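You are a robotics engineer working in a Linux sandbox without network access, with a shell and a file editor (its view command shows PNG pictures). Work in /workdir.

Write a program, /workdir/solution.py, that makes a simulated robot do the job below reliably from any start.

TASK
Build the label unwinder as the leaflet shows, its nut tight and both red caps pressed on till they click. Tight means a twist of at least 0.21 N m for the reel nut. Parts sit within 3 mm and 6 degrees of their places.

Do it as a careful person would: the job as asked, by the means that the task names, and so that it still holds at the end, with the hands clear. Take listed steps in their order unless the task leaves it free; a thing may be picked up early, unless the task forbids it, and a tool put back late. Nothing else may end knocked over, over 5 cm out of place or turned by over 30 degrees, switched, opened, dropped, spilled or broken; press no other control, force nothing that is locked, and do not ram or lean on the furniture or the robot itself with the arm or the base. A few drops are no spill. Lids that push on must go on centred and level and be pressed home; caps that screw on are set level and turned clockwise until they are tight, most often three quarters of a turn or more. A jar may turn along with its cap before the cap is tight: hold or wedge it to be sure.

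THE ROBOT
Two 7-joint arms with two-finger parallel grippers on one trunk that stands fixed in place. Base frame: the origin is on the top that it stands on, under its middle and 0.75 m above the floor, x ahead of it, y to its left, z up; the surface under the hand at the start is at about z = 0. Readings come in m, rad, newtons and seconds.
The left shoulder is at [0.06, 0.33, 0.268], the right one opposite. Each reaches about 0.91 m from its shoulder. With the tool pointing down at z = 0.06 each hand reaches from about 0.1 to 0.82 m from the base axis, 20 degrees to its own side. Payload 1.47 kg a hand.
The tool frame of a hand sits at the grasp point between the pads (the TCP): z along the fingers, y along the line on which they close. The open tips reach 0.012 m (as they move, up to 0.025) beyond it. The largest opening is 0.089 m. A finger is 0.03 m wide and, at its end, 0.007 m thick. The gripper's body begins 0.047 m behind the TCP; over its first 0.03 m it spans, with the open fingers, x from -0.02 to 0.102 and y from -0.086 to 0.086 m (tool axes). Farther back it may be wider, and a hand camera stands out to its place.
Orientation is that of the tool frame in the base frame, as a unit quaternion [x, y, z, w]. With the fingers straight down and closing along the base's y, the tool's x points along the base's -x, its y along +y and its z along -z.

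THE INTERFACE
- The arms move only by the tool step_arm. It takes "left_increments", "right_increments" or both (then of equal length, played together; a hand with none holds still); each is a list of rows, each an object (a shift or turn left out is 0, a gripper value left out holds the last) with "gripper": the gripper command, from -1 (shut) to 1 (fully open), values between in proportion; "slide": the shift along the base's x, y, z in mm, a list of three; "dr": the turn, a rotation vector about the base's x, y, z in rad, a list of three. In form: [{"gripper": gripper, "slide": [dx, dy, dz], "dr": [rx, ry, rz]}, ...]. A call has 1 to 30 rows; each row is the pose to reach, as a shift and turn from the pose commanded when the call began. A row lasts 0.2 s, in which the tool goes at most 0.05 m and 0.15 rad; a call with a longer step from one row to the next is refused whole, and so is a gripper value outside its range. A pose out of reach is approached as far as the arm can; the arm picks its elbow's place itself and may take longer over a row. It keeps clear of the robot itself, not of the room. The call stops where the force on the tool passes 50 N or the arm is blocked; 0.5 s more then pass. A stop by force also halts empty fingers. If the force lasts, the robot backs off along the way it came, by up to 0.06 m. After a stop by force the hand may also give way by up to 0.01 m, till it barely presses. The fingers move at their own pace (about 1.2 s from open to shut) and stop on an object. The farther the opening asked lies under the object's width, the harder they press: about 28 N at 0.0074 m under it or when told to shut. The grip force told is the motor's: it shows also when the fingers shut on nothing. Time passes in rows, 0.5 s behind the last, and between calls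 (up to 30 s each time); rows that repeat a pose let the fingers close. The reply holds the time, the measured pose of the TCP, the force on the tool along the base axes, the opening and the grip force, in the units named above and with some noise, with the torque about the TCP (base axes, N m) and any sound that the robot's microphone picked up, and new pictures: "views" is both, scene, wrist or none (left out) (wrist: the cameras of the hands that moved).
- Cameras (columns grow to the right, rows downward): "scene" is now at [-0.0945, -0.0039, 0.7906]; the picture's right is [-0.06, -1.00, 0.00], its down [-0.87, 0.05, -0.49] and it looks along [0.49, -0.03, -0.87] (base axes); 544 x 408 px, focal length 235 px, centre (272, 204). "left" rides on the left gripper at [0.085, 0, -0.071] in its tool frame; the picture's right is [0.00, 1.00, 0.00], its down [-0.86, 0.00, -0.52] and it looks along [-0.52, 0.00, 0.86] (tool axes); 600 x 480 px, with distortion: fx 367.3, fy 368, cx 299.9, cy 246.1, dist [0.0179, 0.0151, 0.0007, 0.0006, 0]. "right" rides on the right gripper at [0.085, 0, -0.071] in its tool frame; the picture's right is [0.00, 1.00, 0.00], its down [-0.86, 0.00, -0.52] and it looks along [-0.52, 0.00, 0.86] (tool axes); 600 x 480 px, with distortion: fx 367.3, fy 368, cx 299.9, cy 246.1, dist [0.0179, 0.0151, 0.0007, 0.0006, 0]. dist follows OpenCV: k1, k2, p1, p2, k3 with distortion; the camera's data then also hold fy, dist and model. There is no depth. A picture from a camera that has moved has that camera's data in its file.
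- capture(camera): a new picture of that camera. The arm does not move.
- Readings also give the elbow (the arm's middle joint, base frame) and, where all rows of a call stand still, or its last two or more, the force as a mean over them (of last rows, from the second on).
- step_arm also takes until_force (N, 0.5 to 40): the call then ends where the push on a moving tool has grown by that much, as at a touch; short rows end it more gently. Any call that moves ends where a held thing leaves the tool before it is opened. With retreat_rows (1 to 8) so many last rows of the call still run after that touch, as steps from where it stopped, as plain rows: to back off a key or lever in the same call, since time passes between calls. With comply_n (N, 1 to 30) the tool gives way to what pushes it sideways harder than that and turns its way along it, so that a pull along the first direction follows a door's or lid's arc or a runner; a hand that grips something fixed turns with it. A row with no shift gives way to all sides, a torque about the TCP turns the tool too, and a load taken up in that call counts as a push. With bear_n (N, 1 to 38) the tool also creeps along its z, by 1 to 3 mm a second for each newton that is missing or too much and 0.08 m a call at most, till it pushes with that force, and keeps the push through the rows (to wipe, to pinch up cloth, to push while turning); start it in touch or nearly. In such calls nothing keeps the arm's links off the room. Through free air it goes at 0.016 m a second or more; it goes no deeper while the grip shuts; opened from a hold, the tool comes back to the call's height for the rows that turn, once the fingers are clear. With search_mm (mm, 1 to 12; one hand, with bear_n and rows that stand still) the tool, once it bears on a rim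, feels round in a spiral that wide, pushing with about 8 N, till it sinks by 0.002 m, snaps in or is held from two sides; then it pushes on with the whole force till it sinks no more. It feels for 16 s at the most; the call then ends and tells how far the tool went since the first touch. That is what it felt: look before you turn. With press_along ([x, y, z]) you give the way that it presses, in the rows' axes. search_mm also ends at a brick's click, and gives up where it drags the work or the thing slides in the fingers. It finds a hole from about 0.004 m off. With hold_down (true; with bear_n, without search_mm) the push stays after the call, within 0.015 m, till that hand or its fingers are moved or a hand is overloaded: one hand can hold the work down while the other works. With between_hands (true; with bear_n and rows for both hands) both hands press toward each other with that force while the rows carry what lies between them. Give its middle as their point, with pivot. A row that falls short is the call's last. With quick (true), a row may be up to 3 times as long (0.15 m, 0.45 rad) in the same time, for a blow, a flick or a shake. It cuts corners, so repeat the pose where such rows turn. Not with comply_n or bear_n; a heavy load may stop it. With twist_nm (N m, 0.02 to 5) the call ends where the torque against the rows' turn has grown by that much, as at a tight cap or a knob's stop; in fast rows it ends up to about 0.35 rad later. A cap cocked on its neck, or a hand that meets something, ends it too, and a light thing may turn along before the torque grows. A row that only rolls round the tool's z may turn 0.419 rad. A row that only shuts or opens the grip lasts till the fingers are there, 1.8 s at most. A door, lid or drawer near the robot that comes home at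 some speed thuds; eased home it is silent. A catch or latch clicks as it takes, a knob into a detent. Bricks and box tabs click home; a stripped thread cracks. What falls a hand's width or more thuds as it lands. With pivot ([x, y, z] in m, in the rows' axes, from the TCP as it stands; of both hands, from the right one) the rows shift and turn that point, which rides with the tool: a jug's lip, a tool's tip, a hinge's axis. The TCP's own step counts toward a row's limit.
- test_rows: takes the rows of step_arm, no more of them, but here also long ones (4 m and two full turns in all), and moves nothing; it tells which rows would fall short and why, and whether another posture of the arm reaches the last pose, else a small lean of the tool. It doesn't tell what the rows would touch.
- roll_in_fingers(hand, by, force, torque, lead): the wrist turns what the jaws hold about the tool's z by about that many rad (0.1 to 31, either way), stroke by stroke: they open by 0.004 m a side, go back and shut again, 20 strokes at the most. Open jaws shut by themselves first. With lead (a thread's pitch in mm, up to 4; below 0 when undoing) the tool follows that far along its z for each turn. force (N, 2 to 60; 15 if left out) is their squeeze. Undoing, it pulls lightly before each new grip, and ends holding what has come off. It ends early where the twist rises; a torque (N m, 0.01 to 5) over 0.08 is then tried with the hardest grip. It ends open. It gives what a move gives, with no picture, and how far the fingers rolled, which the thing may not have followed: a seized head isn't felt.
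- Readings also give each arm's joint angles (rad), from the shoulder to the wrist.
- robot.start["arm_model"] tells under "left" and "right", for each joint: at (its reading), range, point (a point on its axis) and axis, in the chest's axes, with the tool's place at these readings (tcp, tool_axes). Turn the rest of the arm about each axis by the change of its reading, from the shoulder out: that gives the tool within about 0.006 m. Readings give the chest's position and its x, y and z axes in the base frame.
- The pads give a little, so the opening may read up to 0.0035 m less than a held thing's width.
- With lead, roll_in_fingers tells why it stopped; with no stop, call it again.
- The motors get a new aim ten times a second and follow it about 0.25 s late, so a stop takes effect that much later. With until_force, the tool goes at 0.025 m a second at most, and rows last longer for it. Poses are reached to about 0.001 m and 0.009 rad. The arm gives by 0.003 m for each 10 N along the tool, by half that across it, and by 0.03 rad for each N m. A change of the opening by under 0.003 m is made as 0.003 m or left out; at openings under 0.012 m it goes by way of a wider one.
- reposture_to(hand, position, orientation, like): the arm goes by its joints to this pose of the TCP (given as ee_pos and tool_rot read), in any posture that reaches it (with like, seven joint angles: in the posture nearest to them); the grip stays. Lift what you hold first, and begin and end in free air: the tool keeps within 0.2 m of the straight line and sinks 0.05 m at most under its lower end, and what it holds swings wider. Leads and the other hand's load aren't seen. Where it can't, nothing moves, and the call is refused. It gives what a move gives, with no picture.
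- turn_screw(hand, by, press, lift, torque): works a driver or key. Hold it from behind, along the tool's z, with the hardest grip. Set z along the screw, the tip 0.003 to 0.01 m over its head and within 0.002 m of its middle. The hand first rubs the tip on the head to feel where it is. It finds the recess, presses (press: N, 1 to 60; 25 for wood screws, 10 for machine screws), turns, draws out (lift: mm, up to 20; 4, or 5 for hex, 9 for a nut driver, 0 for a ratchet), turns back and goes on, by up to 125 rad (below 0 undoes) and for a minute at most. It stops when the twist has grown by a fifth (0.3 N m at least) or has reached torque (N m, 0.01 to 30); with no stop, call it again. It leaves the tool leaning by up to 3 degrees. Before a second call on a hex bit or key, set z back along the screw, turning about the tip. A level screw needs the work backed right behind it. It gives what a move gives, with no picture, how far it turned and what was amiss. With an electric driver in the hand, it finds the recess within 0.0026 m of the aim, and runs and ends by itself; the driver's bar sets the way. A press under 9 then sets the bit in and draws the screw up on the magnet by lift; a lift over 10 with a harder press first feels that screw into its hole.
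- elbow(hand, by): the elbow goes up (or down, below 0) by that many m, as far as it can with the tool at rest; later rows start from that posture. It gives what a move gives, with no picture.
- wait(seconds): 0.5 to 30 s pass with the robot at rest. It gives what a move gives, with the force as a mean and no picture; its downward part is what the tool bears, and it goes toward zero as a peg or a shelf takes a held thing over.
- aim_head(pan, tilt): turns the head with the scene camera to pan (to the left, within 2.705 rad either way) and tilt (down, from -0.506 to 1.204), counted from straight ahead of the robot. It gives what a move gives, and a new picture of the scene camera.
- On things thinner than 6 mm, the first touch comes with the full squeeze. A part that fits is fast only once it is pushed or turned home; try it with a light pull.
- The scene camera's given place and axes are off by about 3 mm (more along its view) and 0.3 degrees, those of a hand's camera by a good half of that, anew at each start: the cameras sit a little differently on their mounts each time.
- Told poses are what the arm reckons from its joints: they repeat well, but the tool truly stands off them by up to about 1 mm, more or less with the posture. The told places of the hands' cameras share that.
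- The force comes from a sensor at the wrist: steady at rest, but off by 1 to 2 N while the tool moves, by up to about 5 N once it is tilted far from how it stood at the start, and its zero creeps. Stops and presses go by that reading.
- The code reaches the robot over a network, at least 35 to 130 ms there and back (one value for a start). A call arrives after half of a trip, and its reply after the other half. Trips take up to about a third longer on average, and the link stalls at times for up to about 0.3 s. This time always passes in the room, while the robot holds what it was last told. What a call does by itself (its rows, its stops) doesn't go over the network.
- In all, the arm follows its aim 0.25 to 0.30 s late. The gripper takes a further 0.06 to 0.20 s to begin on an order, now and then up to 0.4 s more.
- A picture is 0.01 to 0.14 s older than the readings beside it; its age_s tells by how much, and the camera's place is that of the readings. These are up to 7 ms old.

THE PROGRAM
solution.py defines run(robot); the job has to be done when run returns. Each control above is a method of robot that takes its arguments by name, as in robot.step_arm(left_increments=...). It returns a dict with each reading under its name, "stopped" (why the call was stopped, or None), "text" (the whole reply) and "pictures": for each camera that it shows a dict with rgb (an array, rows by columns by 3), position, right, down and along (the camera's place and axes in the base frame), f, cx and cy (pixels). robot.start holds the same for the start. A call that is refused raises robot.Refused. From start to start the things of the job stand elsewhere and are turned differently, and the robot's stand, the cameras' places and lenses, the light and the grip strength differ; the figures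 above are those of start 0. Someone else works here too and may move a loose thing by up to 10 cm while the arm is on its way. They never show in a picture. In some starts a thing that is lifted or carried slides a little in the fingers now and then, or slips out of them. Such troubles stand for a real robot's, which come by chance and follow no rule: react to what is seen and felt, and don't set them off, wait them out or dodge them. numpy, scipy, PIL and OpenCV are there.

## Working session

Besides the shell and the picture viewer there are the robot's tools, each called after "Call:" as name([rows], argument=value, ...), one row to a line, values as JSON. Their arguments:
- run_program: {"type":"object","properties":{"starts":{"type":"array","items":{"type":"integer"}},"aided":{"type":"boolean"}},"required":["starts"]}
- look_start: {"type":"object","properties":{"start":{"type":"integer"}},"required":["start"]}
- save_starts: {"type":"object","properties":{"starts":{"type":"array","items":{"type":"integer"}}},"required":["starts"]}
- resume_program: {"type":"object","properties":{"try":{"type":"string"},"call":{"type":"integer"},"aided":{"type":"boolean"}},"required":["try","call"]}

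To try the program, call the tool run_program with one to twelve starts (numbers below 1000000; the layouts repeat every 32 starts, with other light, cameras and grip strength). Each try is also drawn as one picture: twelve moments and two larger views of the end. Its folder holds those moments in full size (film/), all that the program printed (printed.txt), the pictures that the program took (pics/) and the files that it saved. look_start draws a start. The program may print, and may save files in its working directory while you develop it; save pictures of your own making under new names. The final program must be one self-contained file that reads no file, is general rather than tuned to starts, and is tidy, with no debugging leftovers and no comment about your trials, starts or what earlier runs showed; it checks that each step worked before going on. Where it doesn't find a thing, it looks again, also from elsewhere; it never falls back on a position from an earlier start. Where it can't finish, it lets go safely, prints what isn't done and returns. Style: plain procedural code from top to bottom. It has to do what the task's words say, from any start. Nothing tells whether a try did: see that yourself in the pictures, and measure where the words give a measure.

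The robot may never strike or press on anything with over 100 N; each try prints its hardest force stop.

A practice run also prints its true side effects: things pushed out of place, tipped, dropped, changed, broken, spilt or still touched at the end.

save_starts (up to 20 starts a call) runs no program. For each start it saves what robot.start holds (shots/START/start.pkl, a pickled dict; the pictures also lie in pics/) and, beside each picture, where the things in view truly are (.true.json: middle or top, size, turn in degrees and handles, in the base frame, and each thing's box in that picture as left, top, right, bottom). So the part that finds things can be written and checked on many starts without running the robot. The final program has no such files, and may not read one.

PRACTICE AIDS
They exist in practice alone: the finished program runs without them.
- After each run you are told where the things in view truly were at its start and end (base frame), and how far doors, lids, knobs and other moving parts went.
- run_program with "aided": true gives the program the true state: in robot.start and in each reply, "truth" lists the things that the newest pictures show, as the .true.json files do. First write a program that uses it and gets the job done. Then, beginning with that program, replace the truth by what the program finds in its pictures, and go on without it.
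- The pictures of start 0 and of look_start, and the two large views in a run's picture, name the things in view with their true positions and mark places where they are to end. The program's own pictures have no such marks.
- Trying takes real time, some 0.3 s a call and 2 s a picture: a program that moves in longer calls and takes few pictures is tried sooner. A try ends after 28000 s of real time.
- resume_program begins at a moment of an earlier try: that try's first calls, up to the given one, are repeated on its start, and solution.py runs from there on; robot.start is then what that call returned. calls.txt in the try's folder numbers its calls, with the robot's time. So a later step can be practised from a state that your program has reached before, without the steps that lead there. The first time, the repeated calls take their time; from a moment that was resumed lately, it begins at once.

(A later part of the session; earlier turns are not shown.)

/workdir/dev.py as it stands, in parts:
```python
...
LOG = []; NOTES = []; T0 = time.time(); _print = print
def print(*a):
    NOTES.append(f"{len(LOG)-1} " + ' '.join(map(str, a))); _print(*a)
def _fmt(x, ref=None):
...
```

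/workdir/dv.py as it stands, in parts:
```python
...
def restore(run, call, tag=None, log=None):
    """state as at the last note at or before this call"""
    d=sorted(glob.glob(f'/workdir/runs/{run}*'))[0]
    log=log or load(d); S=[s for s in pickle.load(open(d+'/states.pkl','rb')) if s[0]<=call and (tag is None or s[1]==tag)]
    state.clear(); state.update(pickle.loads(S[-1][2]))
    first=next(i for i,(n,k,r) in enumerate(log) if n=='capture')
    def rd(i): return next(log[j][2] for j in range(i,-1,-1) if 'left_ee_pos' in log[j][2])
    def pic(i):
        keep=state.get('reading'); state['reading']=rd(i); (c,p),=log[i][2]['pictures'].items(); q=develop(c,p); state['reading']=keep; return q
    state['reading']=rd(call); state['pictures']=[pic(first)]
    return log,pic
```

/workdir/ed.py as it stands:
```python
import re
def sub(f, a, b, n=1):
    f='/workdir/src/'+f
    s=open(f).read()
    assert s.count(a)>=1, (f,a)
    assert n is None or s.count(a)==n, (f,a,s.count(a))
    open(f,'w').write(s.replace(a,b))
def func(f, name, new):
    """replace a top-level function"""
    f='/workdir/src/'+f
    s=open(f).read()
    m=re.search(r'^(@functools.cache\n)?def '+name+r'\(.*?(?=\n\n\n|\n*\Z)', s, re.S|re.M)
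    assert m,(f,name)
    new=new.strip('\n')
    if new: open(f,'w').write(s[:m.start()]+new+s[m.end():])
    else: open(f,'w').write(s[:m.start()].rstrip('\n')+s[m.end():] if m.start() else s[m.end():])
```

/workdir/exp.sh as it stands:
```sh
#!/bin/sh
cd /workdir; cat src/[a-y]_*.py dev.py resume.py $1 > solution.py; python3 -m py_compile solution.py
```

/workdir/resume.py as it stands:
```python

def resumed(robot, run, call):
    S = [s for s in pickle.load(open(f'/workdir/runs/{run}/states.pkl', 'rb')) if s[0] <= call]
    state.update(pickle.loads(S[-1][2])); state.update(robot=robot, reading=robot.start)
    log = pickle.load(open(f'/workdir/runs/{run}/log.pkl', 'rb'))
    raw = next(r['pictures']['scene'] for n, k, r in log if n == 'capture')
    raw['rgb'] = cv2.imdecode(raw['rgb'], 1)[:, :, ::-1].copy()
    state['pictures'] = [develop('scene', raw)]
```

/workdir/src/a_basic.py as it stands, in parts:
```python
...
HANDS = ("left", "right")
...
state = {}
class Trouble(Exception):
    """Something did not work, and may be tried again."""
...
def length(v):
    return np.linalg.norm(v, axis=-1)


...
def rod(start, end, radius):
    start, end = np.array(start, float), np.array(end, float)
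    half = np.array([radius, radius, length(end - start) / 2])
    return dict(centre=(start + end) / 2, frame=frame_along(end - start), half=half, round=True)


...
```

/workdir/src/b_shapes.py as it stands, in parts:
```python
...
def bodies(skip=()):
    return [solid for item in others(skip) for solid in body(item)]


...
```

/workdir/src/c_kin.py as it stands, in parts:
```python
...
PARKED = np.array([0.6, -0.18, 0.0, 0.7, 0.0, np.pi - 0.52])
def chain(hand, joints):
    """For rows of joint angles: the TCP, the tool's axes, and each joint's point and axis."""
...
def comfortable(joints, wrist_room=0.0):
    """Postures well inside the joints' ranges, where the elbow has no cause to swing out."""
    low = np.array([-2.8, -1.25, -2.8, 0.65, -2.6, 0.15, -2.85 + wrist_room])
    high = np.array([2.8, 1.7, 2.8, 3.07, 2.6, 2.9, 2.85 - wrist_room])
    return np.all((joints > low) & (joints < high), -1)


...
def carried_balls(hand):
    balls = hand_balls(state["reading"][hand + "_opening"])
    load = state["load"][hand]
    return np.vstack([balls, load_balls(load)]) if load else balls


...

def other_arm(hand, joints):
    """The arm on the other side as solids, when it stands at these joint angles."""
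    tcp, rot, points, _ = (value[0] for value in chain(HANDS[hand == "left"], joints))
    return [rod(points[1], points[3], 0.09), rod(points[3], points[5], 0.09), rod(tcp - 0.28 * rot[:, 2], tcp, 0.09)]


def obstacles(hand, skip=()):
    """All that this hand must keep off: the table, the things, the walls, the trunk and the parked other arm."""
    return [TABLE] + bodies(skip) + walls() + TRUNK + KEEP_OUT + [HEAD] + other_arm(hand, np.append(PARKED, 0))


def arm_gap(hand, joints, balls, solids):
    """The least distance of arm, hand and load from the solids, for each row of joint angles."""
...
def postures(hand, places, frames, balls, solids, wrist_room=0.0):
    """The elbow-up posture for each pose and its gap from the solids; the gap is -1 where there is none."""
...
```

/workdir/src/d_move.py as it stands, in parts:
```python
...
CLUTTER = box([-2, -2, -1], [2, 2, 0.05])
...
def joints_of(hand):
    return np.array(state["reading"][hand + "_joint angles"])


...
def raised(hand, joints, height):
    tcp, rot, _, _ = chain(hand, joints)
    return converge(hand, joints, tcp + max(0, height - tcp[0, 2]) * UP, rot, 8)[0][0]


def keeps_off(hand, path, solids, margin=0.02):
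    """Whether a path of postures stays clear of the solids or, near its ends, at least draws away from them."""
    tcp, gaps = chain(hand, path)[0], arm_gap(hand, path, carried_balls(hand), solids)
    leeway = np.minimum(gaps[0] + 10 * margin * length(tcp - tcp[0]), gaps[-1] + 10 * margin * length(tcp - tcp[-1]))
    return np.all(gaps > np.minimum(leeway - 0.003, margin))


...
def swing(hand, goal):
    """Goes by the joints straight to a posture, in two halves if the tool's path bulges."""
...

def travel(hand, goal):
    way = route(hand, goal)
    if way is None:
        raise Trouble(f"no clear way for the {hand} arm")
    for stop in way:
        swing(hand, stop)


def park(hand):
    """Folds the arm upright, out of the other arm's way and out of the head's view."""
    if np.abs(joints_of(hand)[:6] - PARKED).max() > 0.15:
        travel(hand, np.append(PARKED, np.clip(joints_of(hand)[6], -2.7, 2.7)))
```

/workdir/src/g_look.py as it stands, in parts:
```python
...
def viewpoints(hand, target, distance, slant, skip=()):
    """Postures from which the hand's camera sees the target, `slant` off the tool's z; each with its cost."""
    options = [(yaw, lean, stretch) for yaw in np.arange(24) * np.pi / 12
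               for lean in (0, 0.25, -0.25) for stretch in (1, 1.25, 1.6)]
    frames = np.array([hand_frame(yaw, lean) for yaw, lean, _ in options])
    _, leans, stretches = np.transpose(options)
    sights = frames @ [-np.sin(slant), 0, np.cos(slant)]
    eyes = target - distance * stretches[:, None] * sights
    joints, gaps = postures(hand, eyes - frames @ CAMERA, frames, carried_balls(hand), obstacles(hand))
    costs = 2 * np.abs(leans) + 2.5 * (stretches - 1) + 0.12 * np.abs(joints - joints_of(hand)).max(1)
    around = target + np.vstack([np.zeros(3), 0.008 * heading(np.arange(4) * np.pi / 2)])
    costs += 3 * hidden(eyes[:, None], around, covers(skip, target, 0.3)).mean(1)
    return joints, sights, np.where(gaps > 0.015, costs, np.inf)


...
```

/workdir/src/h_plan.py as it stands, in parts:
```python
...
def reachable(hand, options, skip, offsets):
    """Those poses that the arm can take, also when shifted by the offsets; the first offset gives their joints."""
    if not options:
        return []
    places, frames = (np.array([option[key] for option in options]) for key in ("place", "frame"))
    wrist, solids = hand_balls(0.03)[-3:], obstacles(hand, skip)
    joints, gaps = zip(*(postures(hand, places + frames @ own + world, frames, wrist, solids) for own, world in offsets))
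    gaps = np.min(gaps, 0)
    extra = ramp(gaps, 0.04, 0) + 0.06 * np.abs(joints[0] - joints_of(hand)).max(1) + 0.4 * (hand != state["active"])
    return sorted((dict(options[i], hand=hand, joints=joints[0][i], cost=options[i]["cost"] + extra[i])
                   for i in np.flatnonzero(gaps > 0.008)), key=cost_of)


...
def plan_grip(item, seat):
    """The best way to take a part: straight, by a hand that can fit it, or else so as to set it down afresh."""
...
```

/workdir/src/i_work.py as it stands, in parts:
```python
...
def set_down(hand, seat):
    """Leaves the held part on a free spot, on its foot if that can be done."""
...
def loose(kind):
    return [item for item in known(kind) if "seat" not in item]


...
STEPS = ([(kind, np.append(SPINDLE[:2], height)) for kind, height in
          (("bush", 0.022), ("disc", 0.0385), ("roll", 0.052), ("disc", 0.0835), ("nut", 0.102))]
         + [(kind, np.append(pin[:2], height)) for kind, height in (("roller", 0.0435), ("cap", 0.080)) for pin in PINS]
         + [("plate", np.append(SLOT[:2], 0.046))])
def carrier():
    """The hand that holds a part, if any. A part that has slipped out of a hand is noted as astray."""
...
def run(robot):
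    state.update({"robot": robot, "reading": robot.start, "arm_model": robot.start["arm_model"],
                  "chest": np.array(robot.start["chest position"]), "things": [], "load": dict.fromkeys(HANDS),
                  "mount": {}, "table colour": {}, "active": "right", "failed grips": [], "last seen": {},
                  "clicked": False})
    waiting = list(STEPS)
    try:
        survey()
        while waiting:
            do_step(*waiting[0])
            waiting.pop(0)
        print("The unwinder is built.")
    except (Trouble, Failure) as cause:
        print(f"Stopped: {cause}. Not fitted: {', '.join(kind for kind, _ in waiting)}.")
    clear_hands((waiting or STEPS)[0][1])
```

```bash
cd /workdir && export OMP_NUM_THREADS=1 OPENBLAS_NUM_THREADS=1 && python3 - <<'E'
from ed import *
func('c_kin.py','other_arm','''
def other_arm(hand, joints):
    """The arm on the other side as solids, when it stands at these joint angles."""
    tcp, rot, points, axes = (value[0] for value in chain(HANDS[hand == "left"], joints))
    return [rod(points[1] - 0.115 * axes[1], points[1] + 0.115 * axes[1], 0.065), rod(points[1], points[3], 0.09),
            rod(points[3], points[5], 0.09), rod(tcp - 0.28 * rot[:, 2], tcp, 0.09)]
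''')
func('d_move.py','route','''
def detours(start, goal):
    """Postures with the tool pointing down that may lie on the way between two others; the nearest come first."""
    pans = np.append(np.linspace(start[0], goal[0], 4), [0.2, 0.6, 0.9])
    found = np.array([[pan, lift, 0, bend, 0, np.pi - lift - bend, (start[6] + goal[6]) / 2]
                      for pan in pans for lift in (-0.2, -0.6, -1.0) for bend in (2.8, 2.45, 2.1, 1.4, 0.7)])
    found = found[comfortable(found)]
    return found[np.argsort(length(found - start) + length(found - goal))]


def route(hand, goal):
    """Postures to pass through on the way to the goal, so that nothing is touched; None if there is no way."""
    start = joints_of(hand)
    solids = obstacles(hand) + other_arm(hand, joints_of(HANDS[hand == "left"]))
    top = chain(hand, np.array([start, goal]))[0][:, 2].max()

    def first_clear(ways, margin):
        for stops in ways:
            path = np.vstack([np.linspace(a, b, 4 + int(np.abs(b - a).max() / 0.04)) for a, b in zip(stops, stops[1:])])
            if all(map(comfortable, stops[1:-1])) and keeps_off(hand, path, [CLUTTER], margin):
                if keeps_off(hand, path, solids, margin):
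                    return stops[1:]
        return None

    lifts = [(raised(hand, start, height), raised(hand, goal, height))
             for height in (top + 0.001, top + 0.05, 0.2, 0.27, 0.35)]
    plain = [[]] + [way for up, down in lifts for way in ([up], [down], [up, down])]
    middles = detours(start, goal)
    middles = middles[arm_gap(hand, middles, carried_balls(hand), solids + [CLUTTER]) > 0.025]
    for margin in (0.02, 0.008):
        way = first_clear([[start, *stops, goal] for stops in plain], margin)
        if way:
            return way
        for middle in middles:
            there = first_clear([[start, middle]] + [[start, up, middle] for up, _ in lifts[2:4]], margin)
            on = there and first_clear([[middle, goal]] + [[middle, down, goal] for _, down in lifts[2:4]], margin)
            if on:
                return there + on
    return None
''')
func('d_move.py','travel','''
def travel(hand, goal):
    """Takes the arm to a posture. One that it cannot get to is shunned from then on."""
    state["shunned"][hand].append(goal)
    way = route(hand, goal)
    if way is None:
        raise Trouble(f"no clear way for the {hand} arm")
    for stop in way:
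        swing(hand, stop)
    state["shunned"][hand].pop()


def effort(hand, joints):
    """What it costs to go to each of these postures."""
    shunned = sum(np.abs(joints - goal)[:, :6].max(1) < 0.2 for goal in state["shunned"][hand])
    return 0.06 * np.abs(joints - joints_of(hand)).max(1) + 2 * shunned
''')
sub('g_look.py','0.12 * np.abs(joints - joints_of(hand)).max(1)','2 * effort(hand, joints)')
sub('h_plan.py','0.06 * np.abs(joints[0] - joints_of(hand)).max(1)','effort(hand, joints[0])')
sub('i_work.py','''"clicked": False})''','''"shunned": {hand: [] for hand in HANDS}, "clicked": False})''')
E
sed -i "s/state.clear(); state.update(pickle.loads(S\[-1\]\[2\]))/state.clear(); state['shunned']=dict(left=[],right=[]); state.update(pickle.loads(S[-1][2]))/" dv.py; sed -i "s/state.update(pickle.loads(S\[-1\]\[2\]));/state['shunned']=dict(left=[],right=[]); state.update(pickle.loads(S[-1][2]));/" resume.py
cat > w1.py <<'E'
from dv import *
import time
for run,c,k,i in (('025_start149',33,'bush',0),('025_start140',259,'cap',8)):
    log,pic=restore(run,c)
    it=loose(k)[0]; g=plan_grip(it,STEPS[i][1]); h=g['hand']; t0=time.time(); print(h,g['cost'],np.degrees(g['load']['slant']),g['joints'],'\n',route(h,g['joints']),time.time()-t0)
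log,pic=restore('021_start125',10000); 
for h in HANDS: t0=time.time(); print(joints_of(h),route(h,np.append(PARKED,0)),time.time()-t0)
E
python3 w1.py
```

```text
left 3.956681451285806 -160.0 [ 2.5764 -0.1538  0.      2.7905 -0.606   1.13    2.7247] 
 None 7.743711709976196
left 9.84302987306335 90.0 [ 1.3826  0.3676  0.      1.9875 -0.0009  0.7862 -1.8661] 
 [array([ 1.3826,  0.3676,  0.    ,  1.9875, -0.0009,  0.7862, -1.8661])] 0.06778573989868164Traceback (most recent call last):
  File "/workdir/w1.py", line 6, in <module>
    log,pic=restore('021_start125',10000);
            ~~~~~~~^^^^^^^^^^^^^^^^^^^^^^
  File "/workdir/dv.py", line 69, in restore
    state['reading']=rd(call); state['pictures']=[pic(first)]
                     ~~^^^^^^
  File "/workdir/dv.py", line 66, in rd
    def rd(i): return next(log[j][2] for j in range(i,-1,-1) if 'left_ee_pos' in log[j][2])
                      ~~~~^^^^^^^^^^^^^^^^^^^^^^^^^^^^^^^^^^^^^^^^^^^^^^^^^^^^^^^^^^^^^^^^^
  File "/workdir/dv.py", line 66, in <genexpr>
    def rd(i): return next(log[j][2] for j in range(i,-1,-1) if 'left_ee_pos' in log[j][2])
                                                                                 ~~~^^^
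IndexError: list index out of range
```

```bash
cd /workdir && export OMP_NUM_THREADS=1 OPENBLAS_NUM_THREADS=1 && cat > w2.py <<'E'
from dv import *
log,pic=restore('025_start149',33); h='left'
q0=joints_of(h); q=np.array([ 2.5764,-0.1538,0.,2.7905,-0.606,1.13,2.7247])
S=obstacles(h)+other_arm(h,joints_of('right')); n=len(bodies())
for lift,bend in ((-.2,2.8),(-.6,2.8),(-1,2.8),(-.6,3.0),(-1,2.45),(-1.2,2.6),(-.2,3.0),(-.2,.7),(-.6,.7)):
    M=np.array([[pan,lift,0,bend,0,np.pi-lift-bend,2.6] for pan in np.linspace(1,2.6,9)])
    print(lift,bend,chain(h,M)[0][4],(arm_gap(h,M,carried_balls(h),S)*1000).round(),[int(np.argmin([arm_gap(h,p,carried_balls(h),[s])[0] for s in S]))-n for p in M])
E
python3 w2.py; awk '$1>=21' runs/025_start149/notes.txt | head -12 | cut -c1-130
```

```text
-0.2 2.8 [-0.0111  0.0262  0.0653] [  9.   2.   1. -23. -45. -24. -15.  42.  52.] [-1, -1, 4, 3, 5, 4, 4, 4, -26]
-0.6 2.8 [-0.003   0.0611  0.1537] [ 76.  62.  47.  14. -11. -16.  15.  13.  15.] [6, 4, 4, 5, 5, 5, 1, 1, 1]
-1 2.8 [0.0124 0.1268 0.2213] [ 51.  51.  16. -18. -46. -66. -79. -83. -79.] [6, 6, 1, 1, 1, 1, 1, 1, 1]
-0.6 3.0 [0.0048 0.0942 0.0924] [24. 24. 24. 24.  4. 11. 15. 13. 15.] [6, 6, 6, 6, 3, 3, 1, 1, 1]
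-1 2.45 [0.017  0.1467 0.3419] [ 93.  55.  16. -18. -46. -66. -79. -83. -79.] [6, 1, 1, 1, 1, 1, 1, 1, 1]
-1.2 2.6 [0.0266 0.1878 0.3109] [  48.   42.   -3.  -43.  -75.  -99. -114. -119. -114.] [6, 1, 1, 1, 1, 1, 1, 1, 1]
-0.2 3.0 [0.0015 0.08   0.022 ] [ -2.  -2. -21.  -8. -11. -18.   9.   9.   9.] [-3, -3, -1, 4, 3, 3, -26, -26, -26]
-0.2 0.7 [0.0222 0.1691 0.6566] [134. 132. 115.  83.  64.  66.  59.  62.  87.] [1, 1, 10, 10, 10, 10, 10, 10, 10]
-0.6 0.7 [0.0801 0.417  0.6413] [112.  86.  63.  42.  25.  12.   5.   2.   5.] [1, 1, 1, 1, 1, 1, 1, 1, 1]
25 inspect bush [  6.1 124.2  11.3] ax[-0.37, 0.11, 0.92] s=0.89
25 plan bush [  6.1 124.2  11.3] ax[-0.37, 0.11, 0.92] s=0.89 left False -20 [ 8.   0.  19.7] 0.048 4.825
33 find base base [326.  -81.6   2.5] ax[0.0, -0.0, 1.0] s=0.80 base [329.8 -82.7   2.2] ax[0.0, 0.0, 1.0] s=0.82 base [329.7 -79.
33 Trying again: no clear way for the left arm.
33 plan bush [  6.1 124.2  11.3] ax[-0.37, 0.11, 0.92] s=0.89 left False -160 [-8.   0.  19.7] 0.048 3.957
33 Trying again: no clear way for the left arm.
33 plan bush [  6.1 124.2  11.3] ax[-0.37, 0.11, 0.92] s=0.89 left False -160 [-8.   0.  19.7] 0.048 3.957
33 Trying again: no clear way for the left arm.
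33 plan bush [  6.1 124.2  11.3] ax[-0.37, 0.11, 0.92] s=0.89 left False -160 [-8.   0.  19.7] 0.048 3.957
33 Trying again: no clear way for the left arm.
33 plan bush [  6.1 124.2  11.3] ax[-0.37, 0.11, 0.92] s=0.89 left False -160 [-8.   0.  19.7] 0.048 3.957
33 Trying again: no clear way for the left arm.
```

```bash
cd /workdir && export OMP_NUM_THREADS=1 OPENBLAS_NUM_THREADS=1 && python3 - <<'E'
from ed import *
func('d_move.py','detours','''
def detours(start, goal):
    """Pairs of postures, alike but for the first joint, that may lie on the way between two; shortest way first."""
    pans = [(pan, pan) for pan in (start[0], goal[0], 0.2, 0.6, 0.9)] + [(start[0], goal[0])]
    pans += [(0.7, goal[0]), (start[0], 0.7)]
    pairs = np.array([[[pan, lift, 0, bend, 0, np.pi - lift - bend, (start[6] + goal[6]) / 2] for pan in pair]
                      for pair in pans for lift in (-0.2, -0.45, -0.7) for bend in (2.8, 2.45, 2.1, 1.4, 0.7)])
    pairs = pairs[comfortable(pairs).all(1)]
    return sorted(pairs, key=lambda pair: length(np.diff([start, *pair, goal], axis=0)).sum())
''')
func('d_move.py','route','''
def route(hand, goal):
    """Postures to pass through on the way to the goal, so that nothing is touched; None if there is no way."""
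    start = joints_of(hand)
    solids = obstacles(hand) + other_arm(hand, joints_of(HANDS[hand == "left"]))
    top = chain(hand, np.array([start, goal]))[0][:, 2].max()

    def first_clear(ways, margin):
        for stops in ways:
            legs = zip(stops, stops[1:])
            path = np.vstack([np.linspace(a, b, 4 + int(np.abs(b - a).max() / 0.04)) for a, b in legs])
            if all(map(comfortable, stops[1:-1])) and keeps_off(hand, path, [CLUTTER], margin):
                if keeps_off(hand, path, solids, margin):
                    return stops[1:]
        return None

    lifts = [(raised(hand, start, height), raised(hand, goal, height))
             for height in (top + 0.001, top + 0.05, 0.2, 0.27, 0.35)]
    plain = [[]] + [stops for up, down in lifts for stops in ([up], [down], [up, down])]
    for margin in (0.02, 0.008):
        way = first_clear([[start, *stops, goal] for stops in plain], margin)
        if way:
            return way
        for near, far in detours(start, goal):
            if arm_gap(hand, np.linspace(near, far, 30), carried_balls(hand), solids + [CLUTTER]).min() > margin:
                out = first_clear([[start, near]] + [[start, up, near] for up, _ in lifts[2:4]], margin)
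                back = out and first_clear([[far, goal]] + [[far, down, goal] for _, down in lifts[2:4]], margin)
                if back:
                    return out + [far] + back
    return None
''')
E
sed -i "s/restore('021_start125',10000)/restore('021_start125',len(load('021_start125'))-1)/" w1.py; python3 w1.py; tail -4 runs/021_start125/notes.txt | cut -c1-150
```

```text
left 3.956681451285806 -160.0 [ 2.5764 -0.1538  0.      2.7905 -0.606   1.13    2.7247] 
 [array([ 1.    , -0.2   ,  0.    ,  0.7   ,  0.    ,  2.6416,  2.6328]), array([ 2.5764, -0.2   ,  0.    ,  0.7   ,  0.    ,  2.6416,  2.6328]), array([ 2.5764, -0.1538,  0.    ,  2.7905, -0.606 ,  1.13  ,  2.7247])] 6.149446964263916
left 9.84302987306335 90.0 [ 1.3826  0.3676  0.      1.9875 -0.0009  0.7862 -1.8661] 
 [array([ 1.3826,  0.3676,  0.    ,  1.9875, -0.0009,  0.7862, -1.8661])] 0.03627347946166992
[ 1.26   0.382  0.017  1.724 -0.01   1.04  -0.199] [array([ 0.6   , -0.2   ,  0.    ,  1.4   ,  0.    ,  1.9416, -0.0995]), array([ 0.6   , -0.2   ,  0.    ,  1.4   ,  0.    ,  1.9416, -0.0995]), array([ 0.6   , -0.18  ,  0.    ,  0.7   ,  0.    ,  2.6216,  0.    ])] 0.4963860511779785
[ 0.714 -0.182 -0.061  0.702 -0.024  2.621 -0.236] [array([ 0.6   , -0.18  ,  0.    ,  0.7   ,  0.    ,  2.6216,  0.    ])] 0.02890920639038086
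178 Trying again: no clear way for the left arm.
178 Stopped: the nut could not be fitted. Not fitted: nut, roller, roller, cap, cap, plate.
178 The hands stay where they are: no clear way for the left arm.
real 645s cpu 73s
```

```bash
cd /workdir && cp -r src src_v026 && cat > e3.py <<'E'
CHANCE = dict(bush=.3, disc=.3, roll=.4, nut=.7, roller=.3, cap=.5, plate=1.1)
_do_step = do_step
SKIP = []
def do_step(kind, seat):
    if tuple(seat[:2]) in SKIP: return
    try: _do_step(kind, seat)
    except Failure as f:
        print('Stopped: FAILURE', f); SKIP.append(tuple(seat[:2]))
        if carrier(): set_down(carrier(), seat)
E
sed -i 's/^def print(\*a):$/def print(*a):/; s/map(str, a))); _print(\*a)/map(str, a)))\n    if not str(a[0]).startswith("Trying"): _print(*a)/' dev.py && cat inject.py e3.py > e3x.py && ./exp.sh e3x.py
```

```text
(no output)
```

Call:
run_program(starts=[172,181,146,147,150,151,152,153,155,158], aided=true)

```text
start 172: the program ran to its end; ended at 1074 s after 470 calls; force stops 0; side effects: none; picture: runs/027_start172/film.png
truly, at the start (base frame, m): unwinder base middle [0.235, -0.036, 0.054], turned 139.0 degrees; reel disc middle [0.341, 0.291, 0.019], turned -96.0 degrees; reel disc middle [0.329, 0.171, 0.019], turned -96.0 degrees; pickup label roll middle [0.244, 0.3, 0.029], turned -96.0 degrees; brass bush middle [0.196, 0.17, 0.014], turned -83.0 degrees; guide roller middle [0.257, -0.405, 0.009], turned 179.0 degrees; guide roller middle [0.146, -0.275, 0.009], turned 57.0 degrees; peel plate middle [0.288, -0.338, 0.038], turned -94.0 degrees; reel nut middle [0.316, -0.29, 0.016], turned 176.0 degrees; unwinder leaflet middle [0.499, -0.022, 0.133], turned -94.0 degrees; guide board middle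 [0.253, -0.275, 0.012], turned -94.0 degrees
truly, at the end (base frame, m): unwinder base middle [0.235, -0.036, 0.054], turned 139.0 degrees; reel disc middle [0.272, -0.069, 0.083], turned -33.0 degrees; reel disc middle [0.273, -0.07, 0.038], turned -57.0 degrees; pickup label roll middle [0.273, -0.069, 0.052], turned -70.0 degrees; guide roller middle [0.205, 0.019, 0.044], turned -139.0 degrees; guide roller middle [0.188, -0.037, 0.044], turned -127.0 degrees; peel plate middle [0.141, 0.008, 0.046], turned 139.0 degrees; reel nut middle [0.273, -0.069, 0.102], turned 85.0 degrees; pin cap middle [0.188, -0.037, 0.08], turned -20.0 degrees; pin cap middle [0.205, 0.02, 0.08], turned -129.0 degrees
The unwinder is built.

start 181: the program ran to its end; ended at 885 s after 369 calls; force stops 0; side effects: none; picture: runs/027_start181/film.png
truly, at the start (base frame, m): unwinder base middle [0.328, -0.081, 0.054], turned -137.0 degrees; reel disc middle [0.123, 0.209, 0.019], turned 28.0 degrees; reel disc middle [0.237, 0.09, 0.019], turned -45.0 degrees; pickup label roll middle [0.146, 0.037, 0.029], turned 47.0 degrees; brass bush middle [0.006, 0.124, 0.011], turned 93.0 degrees; guide roller middle [0.518, -0.253, 0.036], turned -62.0 degrees; guide roller middle [0.453, -0.235, 0.036], turned -93.0 degrees; peel plate middle [0.595, -0.279, 0.038], turned -45.0 degrees; reel nut middle [0.506, -0.143, 0.009], turned -23.0 degrees; pin cap middle [0.646, -0.33, 0.008], turned -136.0 degrees; pin cap middle [0.496, -0.293, 0.016], turned -45.0 degrees; right window handle middle [0.526, 0.301, 0.527], turned to 0.0 degrees (shut 0.0, open 90.0); unwinder leaflet middle [0.508, 0.083, 0.133], turned -47.0 degrees; guide board middle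 [0.525, -0.265, 0.012], turned -45.0 degrees; reel board middle [0.166, 0.105, 0.004], turned -45.0 degrees
truly, at the end (base frame, m): unwinder base middle [0.328, -0.081, 0.054], turned -137.0 degrees; reel disc middle [0.365, -0.046, 0.083], turned -76.0 degrees; reel disc middle [0.365, -0.047, 0.038], turned 37.0 degrees; pickup label roll middle [0.366, -0.048, 0.052], turned 104.0 degrees; guide roller middle [0.324, -0.128, 0.044], turned 81.0 degrees; guide roller middle [0.269, -0.105, 0.044], turned -115.0 degrees; peel plate middle [0.275, -0.17, 0.046], turned -137.0 degrees; reel nut middle [0.365, -0.047, 0.102], turned -56.0 degrees; pin cap middle [0.324, -0.128, 0.08], turned -105.0 degrees; pin cap middle [0.269, -0.105, 0.08], turned -51.0 degrees; right window handle middle [0.526, 0.301, 0.527], turned to 0.0 degrees (shut 0.0, open 90.0)
truly, parts that move: right window handle turns from 0 (shut) to 90 (open) degrees: 0 at the start, 0 to 0 on the way, 0 at the end
The unwinder is built.

start 146: the program ran to its end; ended at 1604 s after 722 calls; force stops 0; side effects: none; picture: runs/027_start146/film.png
truly, at the start (base frame, m): unwinder base middle [0.259, -0.22, 0.054], turned -154.0 degrees; reel disc middle [0.132, 0.167, 0.019], turned 54.0 degrees; reel disc middle [0.22, 0.028, 0.019], turned -56.0 degrees; pickup label roll middle [0.072, 0.073, 0.029], turned -56.0 degrees; brass bush middle [0.111, 0.024, 0.014], turned 6.0 degrees; guide roller middle [0.317, -0.33, 0.028], turned -15.0 degrees; guide roller middle [0.374, -0.408, 0.036], turned 25.0 degrees; peel plate middle [0.504, -0.417, 0.038], turned -64.0 degrees; reel nut middle [0.436, -0.501, 0.013], turned -159.0 degrees; pin cap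 middle [0.46, -0.431, 0.016], turned 25.0 degrees; pin cap middle [0.413, -0.335, 0.016], turned 63.0 degrees; right window handle middle [0.545, 0.182, 0.527], turned to 0.0 degrees (shut 0.0, open 90.0); guide board middle [0.441, -0.381, 0.012], turned -64.0 degrees; unwinder leaflet middle [0.5, -0.053, 0.133], turned -55.0 degrees; reel board middle [0.153, 0.055, 0.004], turned -56.0 degrees
truly, at the end (base frame, m): unwinder base middle [0.259, -0.22, 0.054], turned -154.0 degrees; reel disc middle [0.304, -0.199, 0.083], turned -84.0 degrees; reel disc middle [0.304, -0.198, 0.038], turned -80.0 degrees; guide roller middle [0.196, -0.226, 0.044], turned 28.0 degrees; guide roller middle [0.241, -0.264, 0.044], turned -15.0 degrees; peel plate middle [0.226, 0.001, 0.038], turned -60.0 degrees; reel nut middle [0.304, -0.198, 0.102], turned 51.0 degrees; pin cap middle [0.241, -0.264, 0.08], turned -99.0 degrees; pin cap middle [0.195, -0.226, 0.08], turned 65.0 degrees; right window handle middle [0.545, 0.182, 0.527], turned to 0.0 degrees (shut 0.0, open 90.0)
truly, parts that move: right window handle turns from 0 (shut) to 90 (open) degrees: 0 at the start, 0 to 0 on the way, 0 at the end
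Stopped: FAILURE the plate could not be fitted
The unwinder is built.

start 147: the program ran to its end; ended at 917 s after 407 calls; force stops 0; side effects: none; picture: runs/027_start147/film.png
truly, at the start (base frame, m): unwinder base middle [0.383, -0.161, 0.054], turned -118.0 degrees; reel disc middle [0.175, 0.119, 0.019], turned -151.0 degrees; reel disc middle [0.288, 0.039, 0.019], turned -32.0 degrees; pickup label roll middle [0.134, 0.02, 0.029], turned -32.0 degrees; brass bush middle [0.185, -0.052, 0.014], turned 39.0 degrees; guide roller middle [0.663, -0.172, 0.036], turned 83.0 degrees; guide roller middle [0.636, -0.244, 0.036], turned -59.0 degrees; peel plate middle [0.728, -0.249, 0.038], turned -32.0 degrees; reel nut middle [0.551, -0.207, 0.013], turned 63.0 degrees; pin cap middle [0.764, -0.352, 0.008], turned -88.0 degrees; pin cap middle [0.652, -0.318, 0.016], turned -74.0 degrees; unwinder leaflet middle [0.533, 0.101, 0.133], turned -35.0 degrees; right window handle middle [0.532, 0.302, 0.527], turned to 0.0 degrees (shut 0.0, open 90.0); guide board middle [0.656, -0.25, 0.012], turned -32.0 degrees; reel board middle [0.215, 0.037, 0.004], turned -32.0 degrees
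truly, at the end (base frame, m): unwinder base middle [0.383, -0.161, 0.054], turned -118.0 degrees; reel disc middle [0.407, -0.117, 0.083], turned 147.0 degrees; reel disc middle [0.406, -0.117, 0.038], turned -59.0 degrees; guide roller middle [0.335, -0.203, 0.044], turned 73.0 degrees; guide roller middle [0.394, -0.207, 0.044], turned 66.0 degrees; peel plate middle [0.36, -0.263, 0.046], turned 62.0 degrees; reel nut middle [0.406, -0.117, 0.102], turned -124.0 degrees; pin cap middle [0.394, -0.207, 0.08], turned -41.0 degrees; pin cap middle [0.335, -0.203, 0.08], turned -63.0 degrees; right window handle middle [0.532, 0.302, 0.527], turned to 0.0 degrees (shut 0.0, open 90.0)
truly, parts that move: right window handle turns from 0 (shut) to 90 (open) degrees: 0 at the start, 0 to 0 on the way, 0 at the end
The unwinder is built.

start 150: the program ran to its end; ended at 1058 s after 517 calls; force stops 0; side effects: none; picture: runs/027_start150/film.png
truly, at the start (base frame, m): unwinder base middle [0.39, -0.053, 0.054], turned -82.0 degrees; reel disc middle [0.384, 0.265, 0.019], turned -81.0 degrees; reel disc middle [0.403, 0.146, 0.019], turned -81.0 degrees; pickup label roll middle [0.287, 0.249, 0.029], turned -81.0 degrees; brass bush middle [0.215, 0.115, 0.006], turned -151.0 degrees; guide roller middle [0.482, -0.218, 0.036], turned 25.0 degrees; guide roller middle [0.37, -0.192, 0.018], turned -33.0 degrees; peel plate middle [0.475, -0.354, 0.038], turned -82.0 degrees; reel nut middle [0.398, -0.382, 0.016], turned 163.0 degrees; pin cap middle [0.431, -0.247, 0.016], turned -143.0 degrees; pin cap middle [0.51, -0.296, 0.008], turned -20.0 degrees; unwinder leaflet middle [0.621, -0.029, 0.133], turned -78.0 degrees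; guide board middle [0.426, -0.301, 0.012], turned -82.0 degrees; reel board middle [0.354, 0.199, 0.004], turned -81.0 degrees
truly, at the end (base frame, m): unwinder base middle [0.39, -0.053, 0.054], turned -82.0 degrees; reel disc middle [0.384, -0.003, 0.083], turned -43.0 degrees; reel disc middle [0.383, -0.004, 0.038], turned -107.0 degrees; guide roller middle [0.427, -0.083, 0.044], turned 115.0 degrees; guide roller middle [0.377, -0.115, 0.044], turned -125.0 degrees; peel plate middle [0.433, -0.148, 0.046], turned 98.0 degrees; reel nut middle [0.383, -0.004, 0.102], turned 151.0 degrees; pin cap middle [0.427, -0.083, 0.08], turned 102.0 degrees; pin cap middle [0.377, -0.116, 0.08], turned -19.0 degrees
The unwinder is built.

start 151: the program ran to its end; ended at 916 s after 431 calls; force stops 0; side effects: none; picture: runs/027_start151/film.png
truly, at the start (base frame, m): unwinder base middle [0.321, -0.173, 0.054], turned 62.0 degrees; reel disc middle [0.182, 0.154, 0.019], turned -49.0 degrees; reel disc middle [0.261, 0.064, 0.019], turned -49.0 degrees; pickup label roll middle [0.108, 0.09, 0.029], turned -49.0 degrees; brass bush middle [0.123, -0.05, 0.006], turned 32.0 degrees; guide roller middle [0.525, -0.328, 0.036], turned 166.0 degrees; guide roller middle [0.494, -0.172, 0.009], turned 40.0 degrees; peel plate middle [0.591, -0.342, 0.038], turned -50.0 degrees; reel nut middle [0.459, -0.244, 0.009], turned -125.0 degrees; pin cap middle [0.641, -0.333, 0.008], turned 131.0 degrees; pin cap middle [0.549, -0.428, 0.008], turned -143.0 degrees; unwinder leaflet middle [0.523, 0.025, 0.133], turned -49.0 degrees; guide board middle [0.521, -0.322, 0.012], turned -50.0 degrees; reel board middle [0.191, 0.083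, 0.004], turned -49.0 degrees
truly, at the end (base frame, m): unwinder base middle [0.32, -0.173, 0.054], turned 62.0 degrees; reel disc middle [0.297, -0.217, 0.083], turned -152.0 degrees; reel disc middle [0.297, -0.218, 0.038], turned -63.0 degrees; pickup label roll middle [0.297, -0.218, 0.052], turned -63.0 degrees; guide roller middle [0.368, -0.13, 0.044], turned 147.0 degrees; guide roller middle [0.309, -0.127, 0.044], turned -71.0 degrees; peel plate middle [0.341, -0.071, 0.046], turned 62.0 degrees; reel nut middle [0.297, -0.218, 0.102], turned 53.0 degrees; pin cap middle [0.368, -0.13, 0.08], turned -139.0 degrees; pin cap middle [0.308, -0.127, 0.08], turned -125.0 degrees; right window handle middle [0.564, 0.242, 0.527], turned to 0.0 degrees (shut 0.0, open 90.0)
truly, parts that move: right window handle turns from 0 (shut) to 90 (open) degrees: 0 at the start, 0 to 0 on the way, 0 at the end
The unwinder is built.

start 152: the program ran to its end; ended at 1004 s after 461 calls; force stops 0; side effects: none; picture: runs/027_start152/film.png
truly, at the start (base frame, m): unwinder base middle [0.327, -0.126, 0.054], turned -53.0 degrees; reel disc middle [0.151, 0.143, 0.019], turned -52.0 degrees; reel disc middle [0.212, 0.038, 0.019], turned 40.0 degrees; pickup label roll middle [0.074, 0.082, 0.029], turned -52.0 degrees; brass bush middle [0.112, -0.017, 0.014], turned 53.0 degrees; guide roller middle [0.44, -0.313, 0.036], turned 65.0 degrees; guide roller middle [0.485, -0.232, 0.036], turned -41.0 degrees; peel plate middle [0.552, -0.341, 0.038], turned -47.0 degrees; reel nut middle [0.468, -0.442, 0.013], turned 162.0 degrees; pin cap middle [0.412, -0.339, 0.016], turned 99.0 degrees; pin cap middle [0.533, -0.241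, 0.008], turned 115.0 degrees; unwinder leaflet middle [0.477, 0.039, 0.133], turned -50.0 degrees; right window handle middle [0.518, 0.255, 0.527], turned to 0.0 degrees (shut 0.0, open 90.0); guide board middle [0.482, -0.324, 0.012], turned -47.0 degrees
truly, at the end (base frame, m): unwinder base middle [0.327, -0.126, 0.054], turned -53.0 degrees; reel disc middle [0.297, -0.086, 0.083], turned -145.0 degrees; reel disc middle [0.297, -0.086, 0.038], turned 15.0 degrees; guide roller middle [0.346, -0.187, 0.044], turned 115.0 degrees; guide roller middle [0.374, -0.135, 0.044], turned -91.0 degrees; peel plate middle [0.411, -0.188, 0.046], turned -53.0 degrees; reel nut middle [0.297, -0.086, 0.102], turned -22.0 degrees; pin cap middle [0.374, -0.135, 0.08], turned 14.0 degrees; right window handle middle [0.518, 0.255, 0.527], turned to 0.0 degrees (shut 0.0, open 90.0)
truly, parts that move: right window handle turns from 0 (shut) to 90 (open) degrees: 0 at the start, 0 to 0 on the way, 0 at the end
The unwinder is built.

start 153: the program ran to its end; ended at 1085 s after 537 calls; force stops 0; side effects: none; picture: runs/027_start153/film.png
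truly, at the start (base frame, m): unwinder base middle [0.332, -0.166, 0.054], turned -54.0 degrees; reel disc middle [0.192, 0.131, 0.019], turned -56.0 degrees; reel disc middle [0.259, 0.031, 0.019], turned -56.0 degrees; pickup label roll middle [0.111, 0.076, 0.029], turned -56.0 degrees; brass bush middle [0.136, -0.034, 0.013], turned -115.0 degrees; guide roller middle [0.596, -0.453, 0.009], turned -150.0 degrees; guide roller middle [0.357, -0.357, 0.036], turned 41.0 degrees; peel plate middle [0.527, -0.415, 0.038], turned -58.0 degrees; reel nut middle [0.479, -0.402, 0.016], turned -165.0 degrees; pin cap middle [0.404, -0.304, 0.008], turned -153.0 degrees; pin cap middle [0.479, -0.472, 0.016], turned -169.0 degrees; unwinder leaflet middle [0.525, -0.053, 0.133], turned -58.0 degrees; right window handle middle [0.588, 0.166, 0.527], turned to 0.0 degrees (shut 0.0, open 90.0); guide board middle [0.461, -0.385, 0.012], turned -58.0 degrees; reel board middle [0.193, 0.059, 0.004], turned -56.0 degrees
truly, at the end (base frame, m): unwinder base middle [0.332, -0.166, 0.054], turned -54.0 degrees; reel disc middle [0.302, -0.125, 0.083], turned -122.0 degrees; reel disc middle [0.302, -0.125, 0.038], turned -104.0 degrees; guide roller middle [0.378, -0.175, 0.044], turned 161.0 degrees; guide roller middle [0.349, -0.227, 0.044], turned 26.0 degrees; peel plate middle [0.414, -0.229, 0.046], turned 126.0 degrees; reel nut middle [0.302, -0.125, 0.102], turned -123.0 degrees; pin cap middle [0.378, -0.175, 0.08], turned -89.0 degrees; pin cap middle [0.349, -0.227, 0.08], turned -123.0 degrees; right window handle middle [0.588, 0.166, 0.527], turned to 0.0 degrees (shut 0.0, open 90.0)
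truly, parts that move: right window handle turns from 0 (shut) to 90 (open) degrees: 0 at the start, 0 to 0 on the way, 0 at the end
The unwinder is built.

start 155: the program ran to its end; ended at 1123 s after 540 calls; force stops 0; side effects: none; picture: runs/027_start155/film.png
truly, at the start (base frame, m): unwinder base middle [0.225, 0.079, 0.054], turned -142.0 degrees; reel disc middle [0.317, 0.423, 0.019], turned 109.0 degrees; reel disc middle [0.32, 0.288, 0.019], turned -87.0 degrees; pickup label roll middle [0.217, 0.404, 0.029], turned -87.0 degrees; brass bush middle [0.198, 0.335, 0.014], turned -48.0 degrees; guide roller middle [0.268, -0.303, 0.009], turned -5.0 degrees; guide roller middle [0.375, -0.135, 0.009], turned -94.0 degrees; peel plate middle [0.302, -0.23, 0.038], turned -93.0 degrees; reel nut middle [0.204, -0.182, 0.016], turned 39.0 degrees; pin cap middle [0.259, -0.095, 0.016], turned 117.0 degrees; pin cap middle [0.33, -0.153, 0.016], turned -115.0 degrees; unwinder leaflet middle [0.501, 0.081, 0.133], turned -88.0 degrees; reel board middle [0.277, 0.346, 0.004], turned -87.0 degrees; right window handle middle [0.687, 0.21, 0.527], turned to 0.0 degrees (shut 0.0, open 90.0); guide board middle [0.266, -0.168, 0.012], turned -93.0 degrees
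truly, at the end (base frame, m): unwinder base middle [0.225, 0.079, 0.054], turned -142.0 degrees; reel disc middle [0.265, 0.11, 0.083], turned 91.0 degrees; reel disc middle [0.265, 0.11, 0.038], turned -139.0 degrees; guide roller middle [0.217, 0.033, 0.044], turned -40.0 degrees; guide roller middle [0.165, 0.059, 0.044], turned -124.0 degrees; peel plate middle [0.165, -0.005, 0.046], turned -142.0 degrees; reel nut middle [0.265, 0.11, 0.102], turned 10.0 degrees
truly, parts that move: right window handle turns from 0 (shut) to 90 (open) degrees: 0 at the start, 0 to 0 on the way, 0 at the end
The unwinder is built.

start 158: the program ran to its end; ended at 1038 s after 475 calls; force stops 0; side effects: none; picture: runs/027_start158/film.png
truly, at the start (base frame, m): unwinder base middle [0.273, -0.058, 0.054], turned 168.0 degrees; reel disc middle [0.329, 0.31, 0.019], turned -90.0 degrees; reel disc middle [0.33, 0.19, 0.019], turned -90.0 degrees; pickup label roll middle [0.231, 0.309, 0.029], turned -90.0 degrees; brass bush middle [0.148, 0.179, 0.006], turned -166.0 degrees; guide roller middle [0.225, -0.18, 0.036], turned 68.0 degrees; guide roller middle [0.407, -0.247, 0.009], turned 92.0 degrees; peel plate middle [0.329, -0.325, 0.038], turned -90.0 degrees; reel nut middle [0.222, -0.297, 0.016], turned 7.0 degrees; pin cap middle [0.286, -0.275, 0.016], turned -31.0 degrees; pin cap middle [0.295, -0.241, 0.016], turned 77.0 degrees; unwinder leaflet middle [0.517, -0.014, 0.133], turned -90.0 degrees; guide board middle [0.289, -0.265, 0.012], turned -90.0 degrees; reel board middle [0.29, 0.25, 0.004], turned -90.0 degrees
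truly, at the end (base frame, m): unwinder base middle [0.273, -0.058, 0.054], turned 168.0 degrees; reel disc middle [0.322, -0.069, 0.083], turned 168.0 degrees; reel disc middle [0.322, -0.069, 0.038], turned -178.0 degrees; pickup label roll middle [0.323, -0.069, 0.052], turned -177.0 degrees; guide roller middle [0.219, -0.024, 0.044], turned 48.0 degrees; guide roller middle [0.232, -0.082, 0.044], turned 113.0 degrees; peel plate middle [0.169, -0.065, 0.046], turned 168.0 degrees; reel nut middle [0.322, -0.069, 0.102], turned 96.0 degrees; pin cap middle [0.219, -0.024, 0.08], turned -63.0 degrees; pin cap middle [0.232, -0.082, 0.08], turned -159.0 degrees
The unwinder is built.
```

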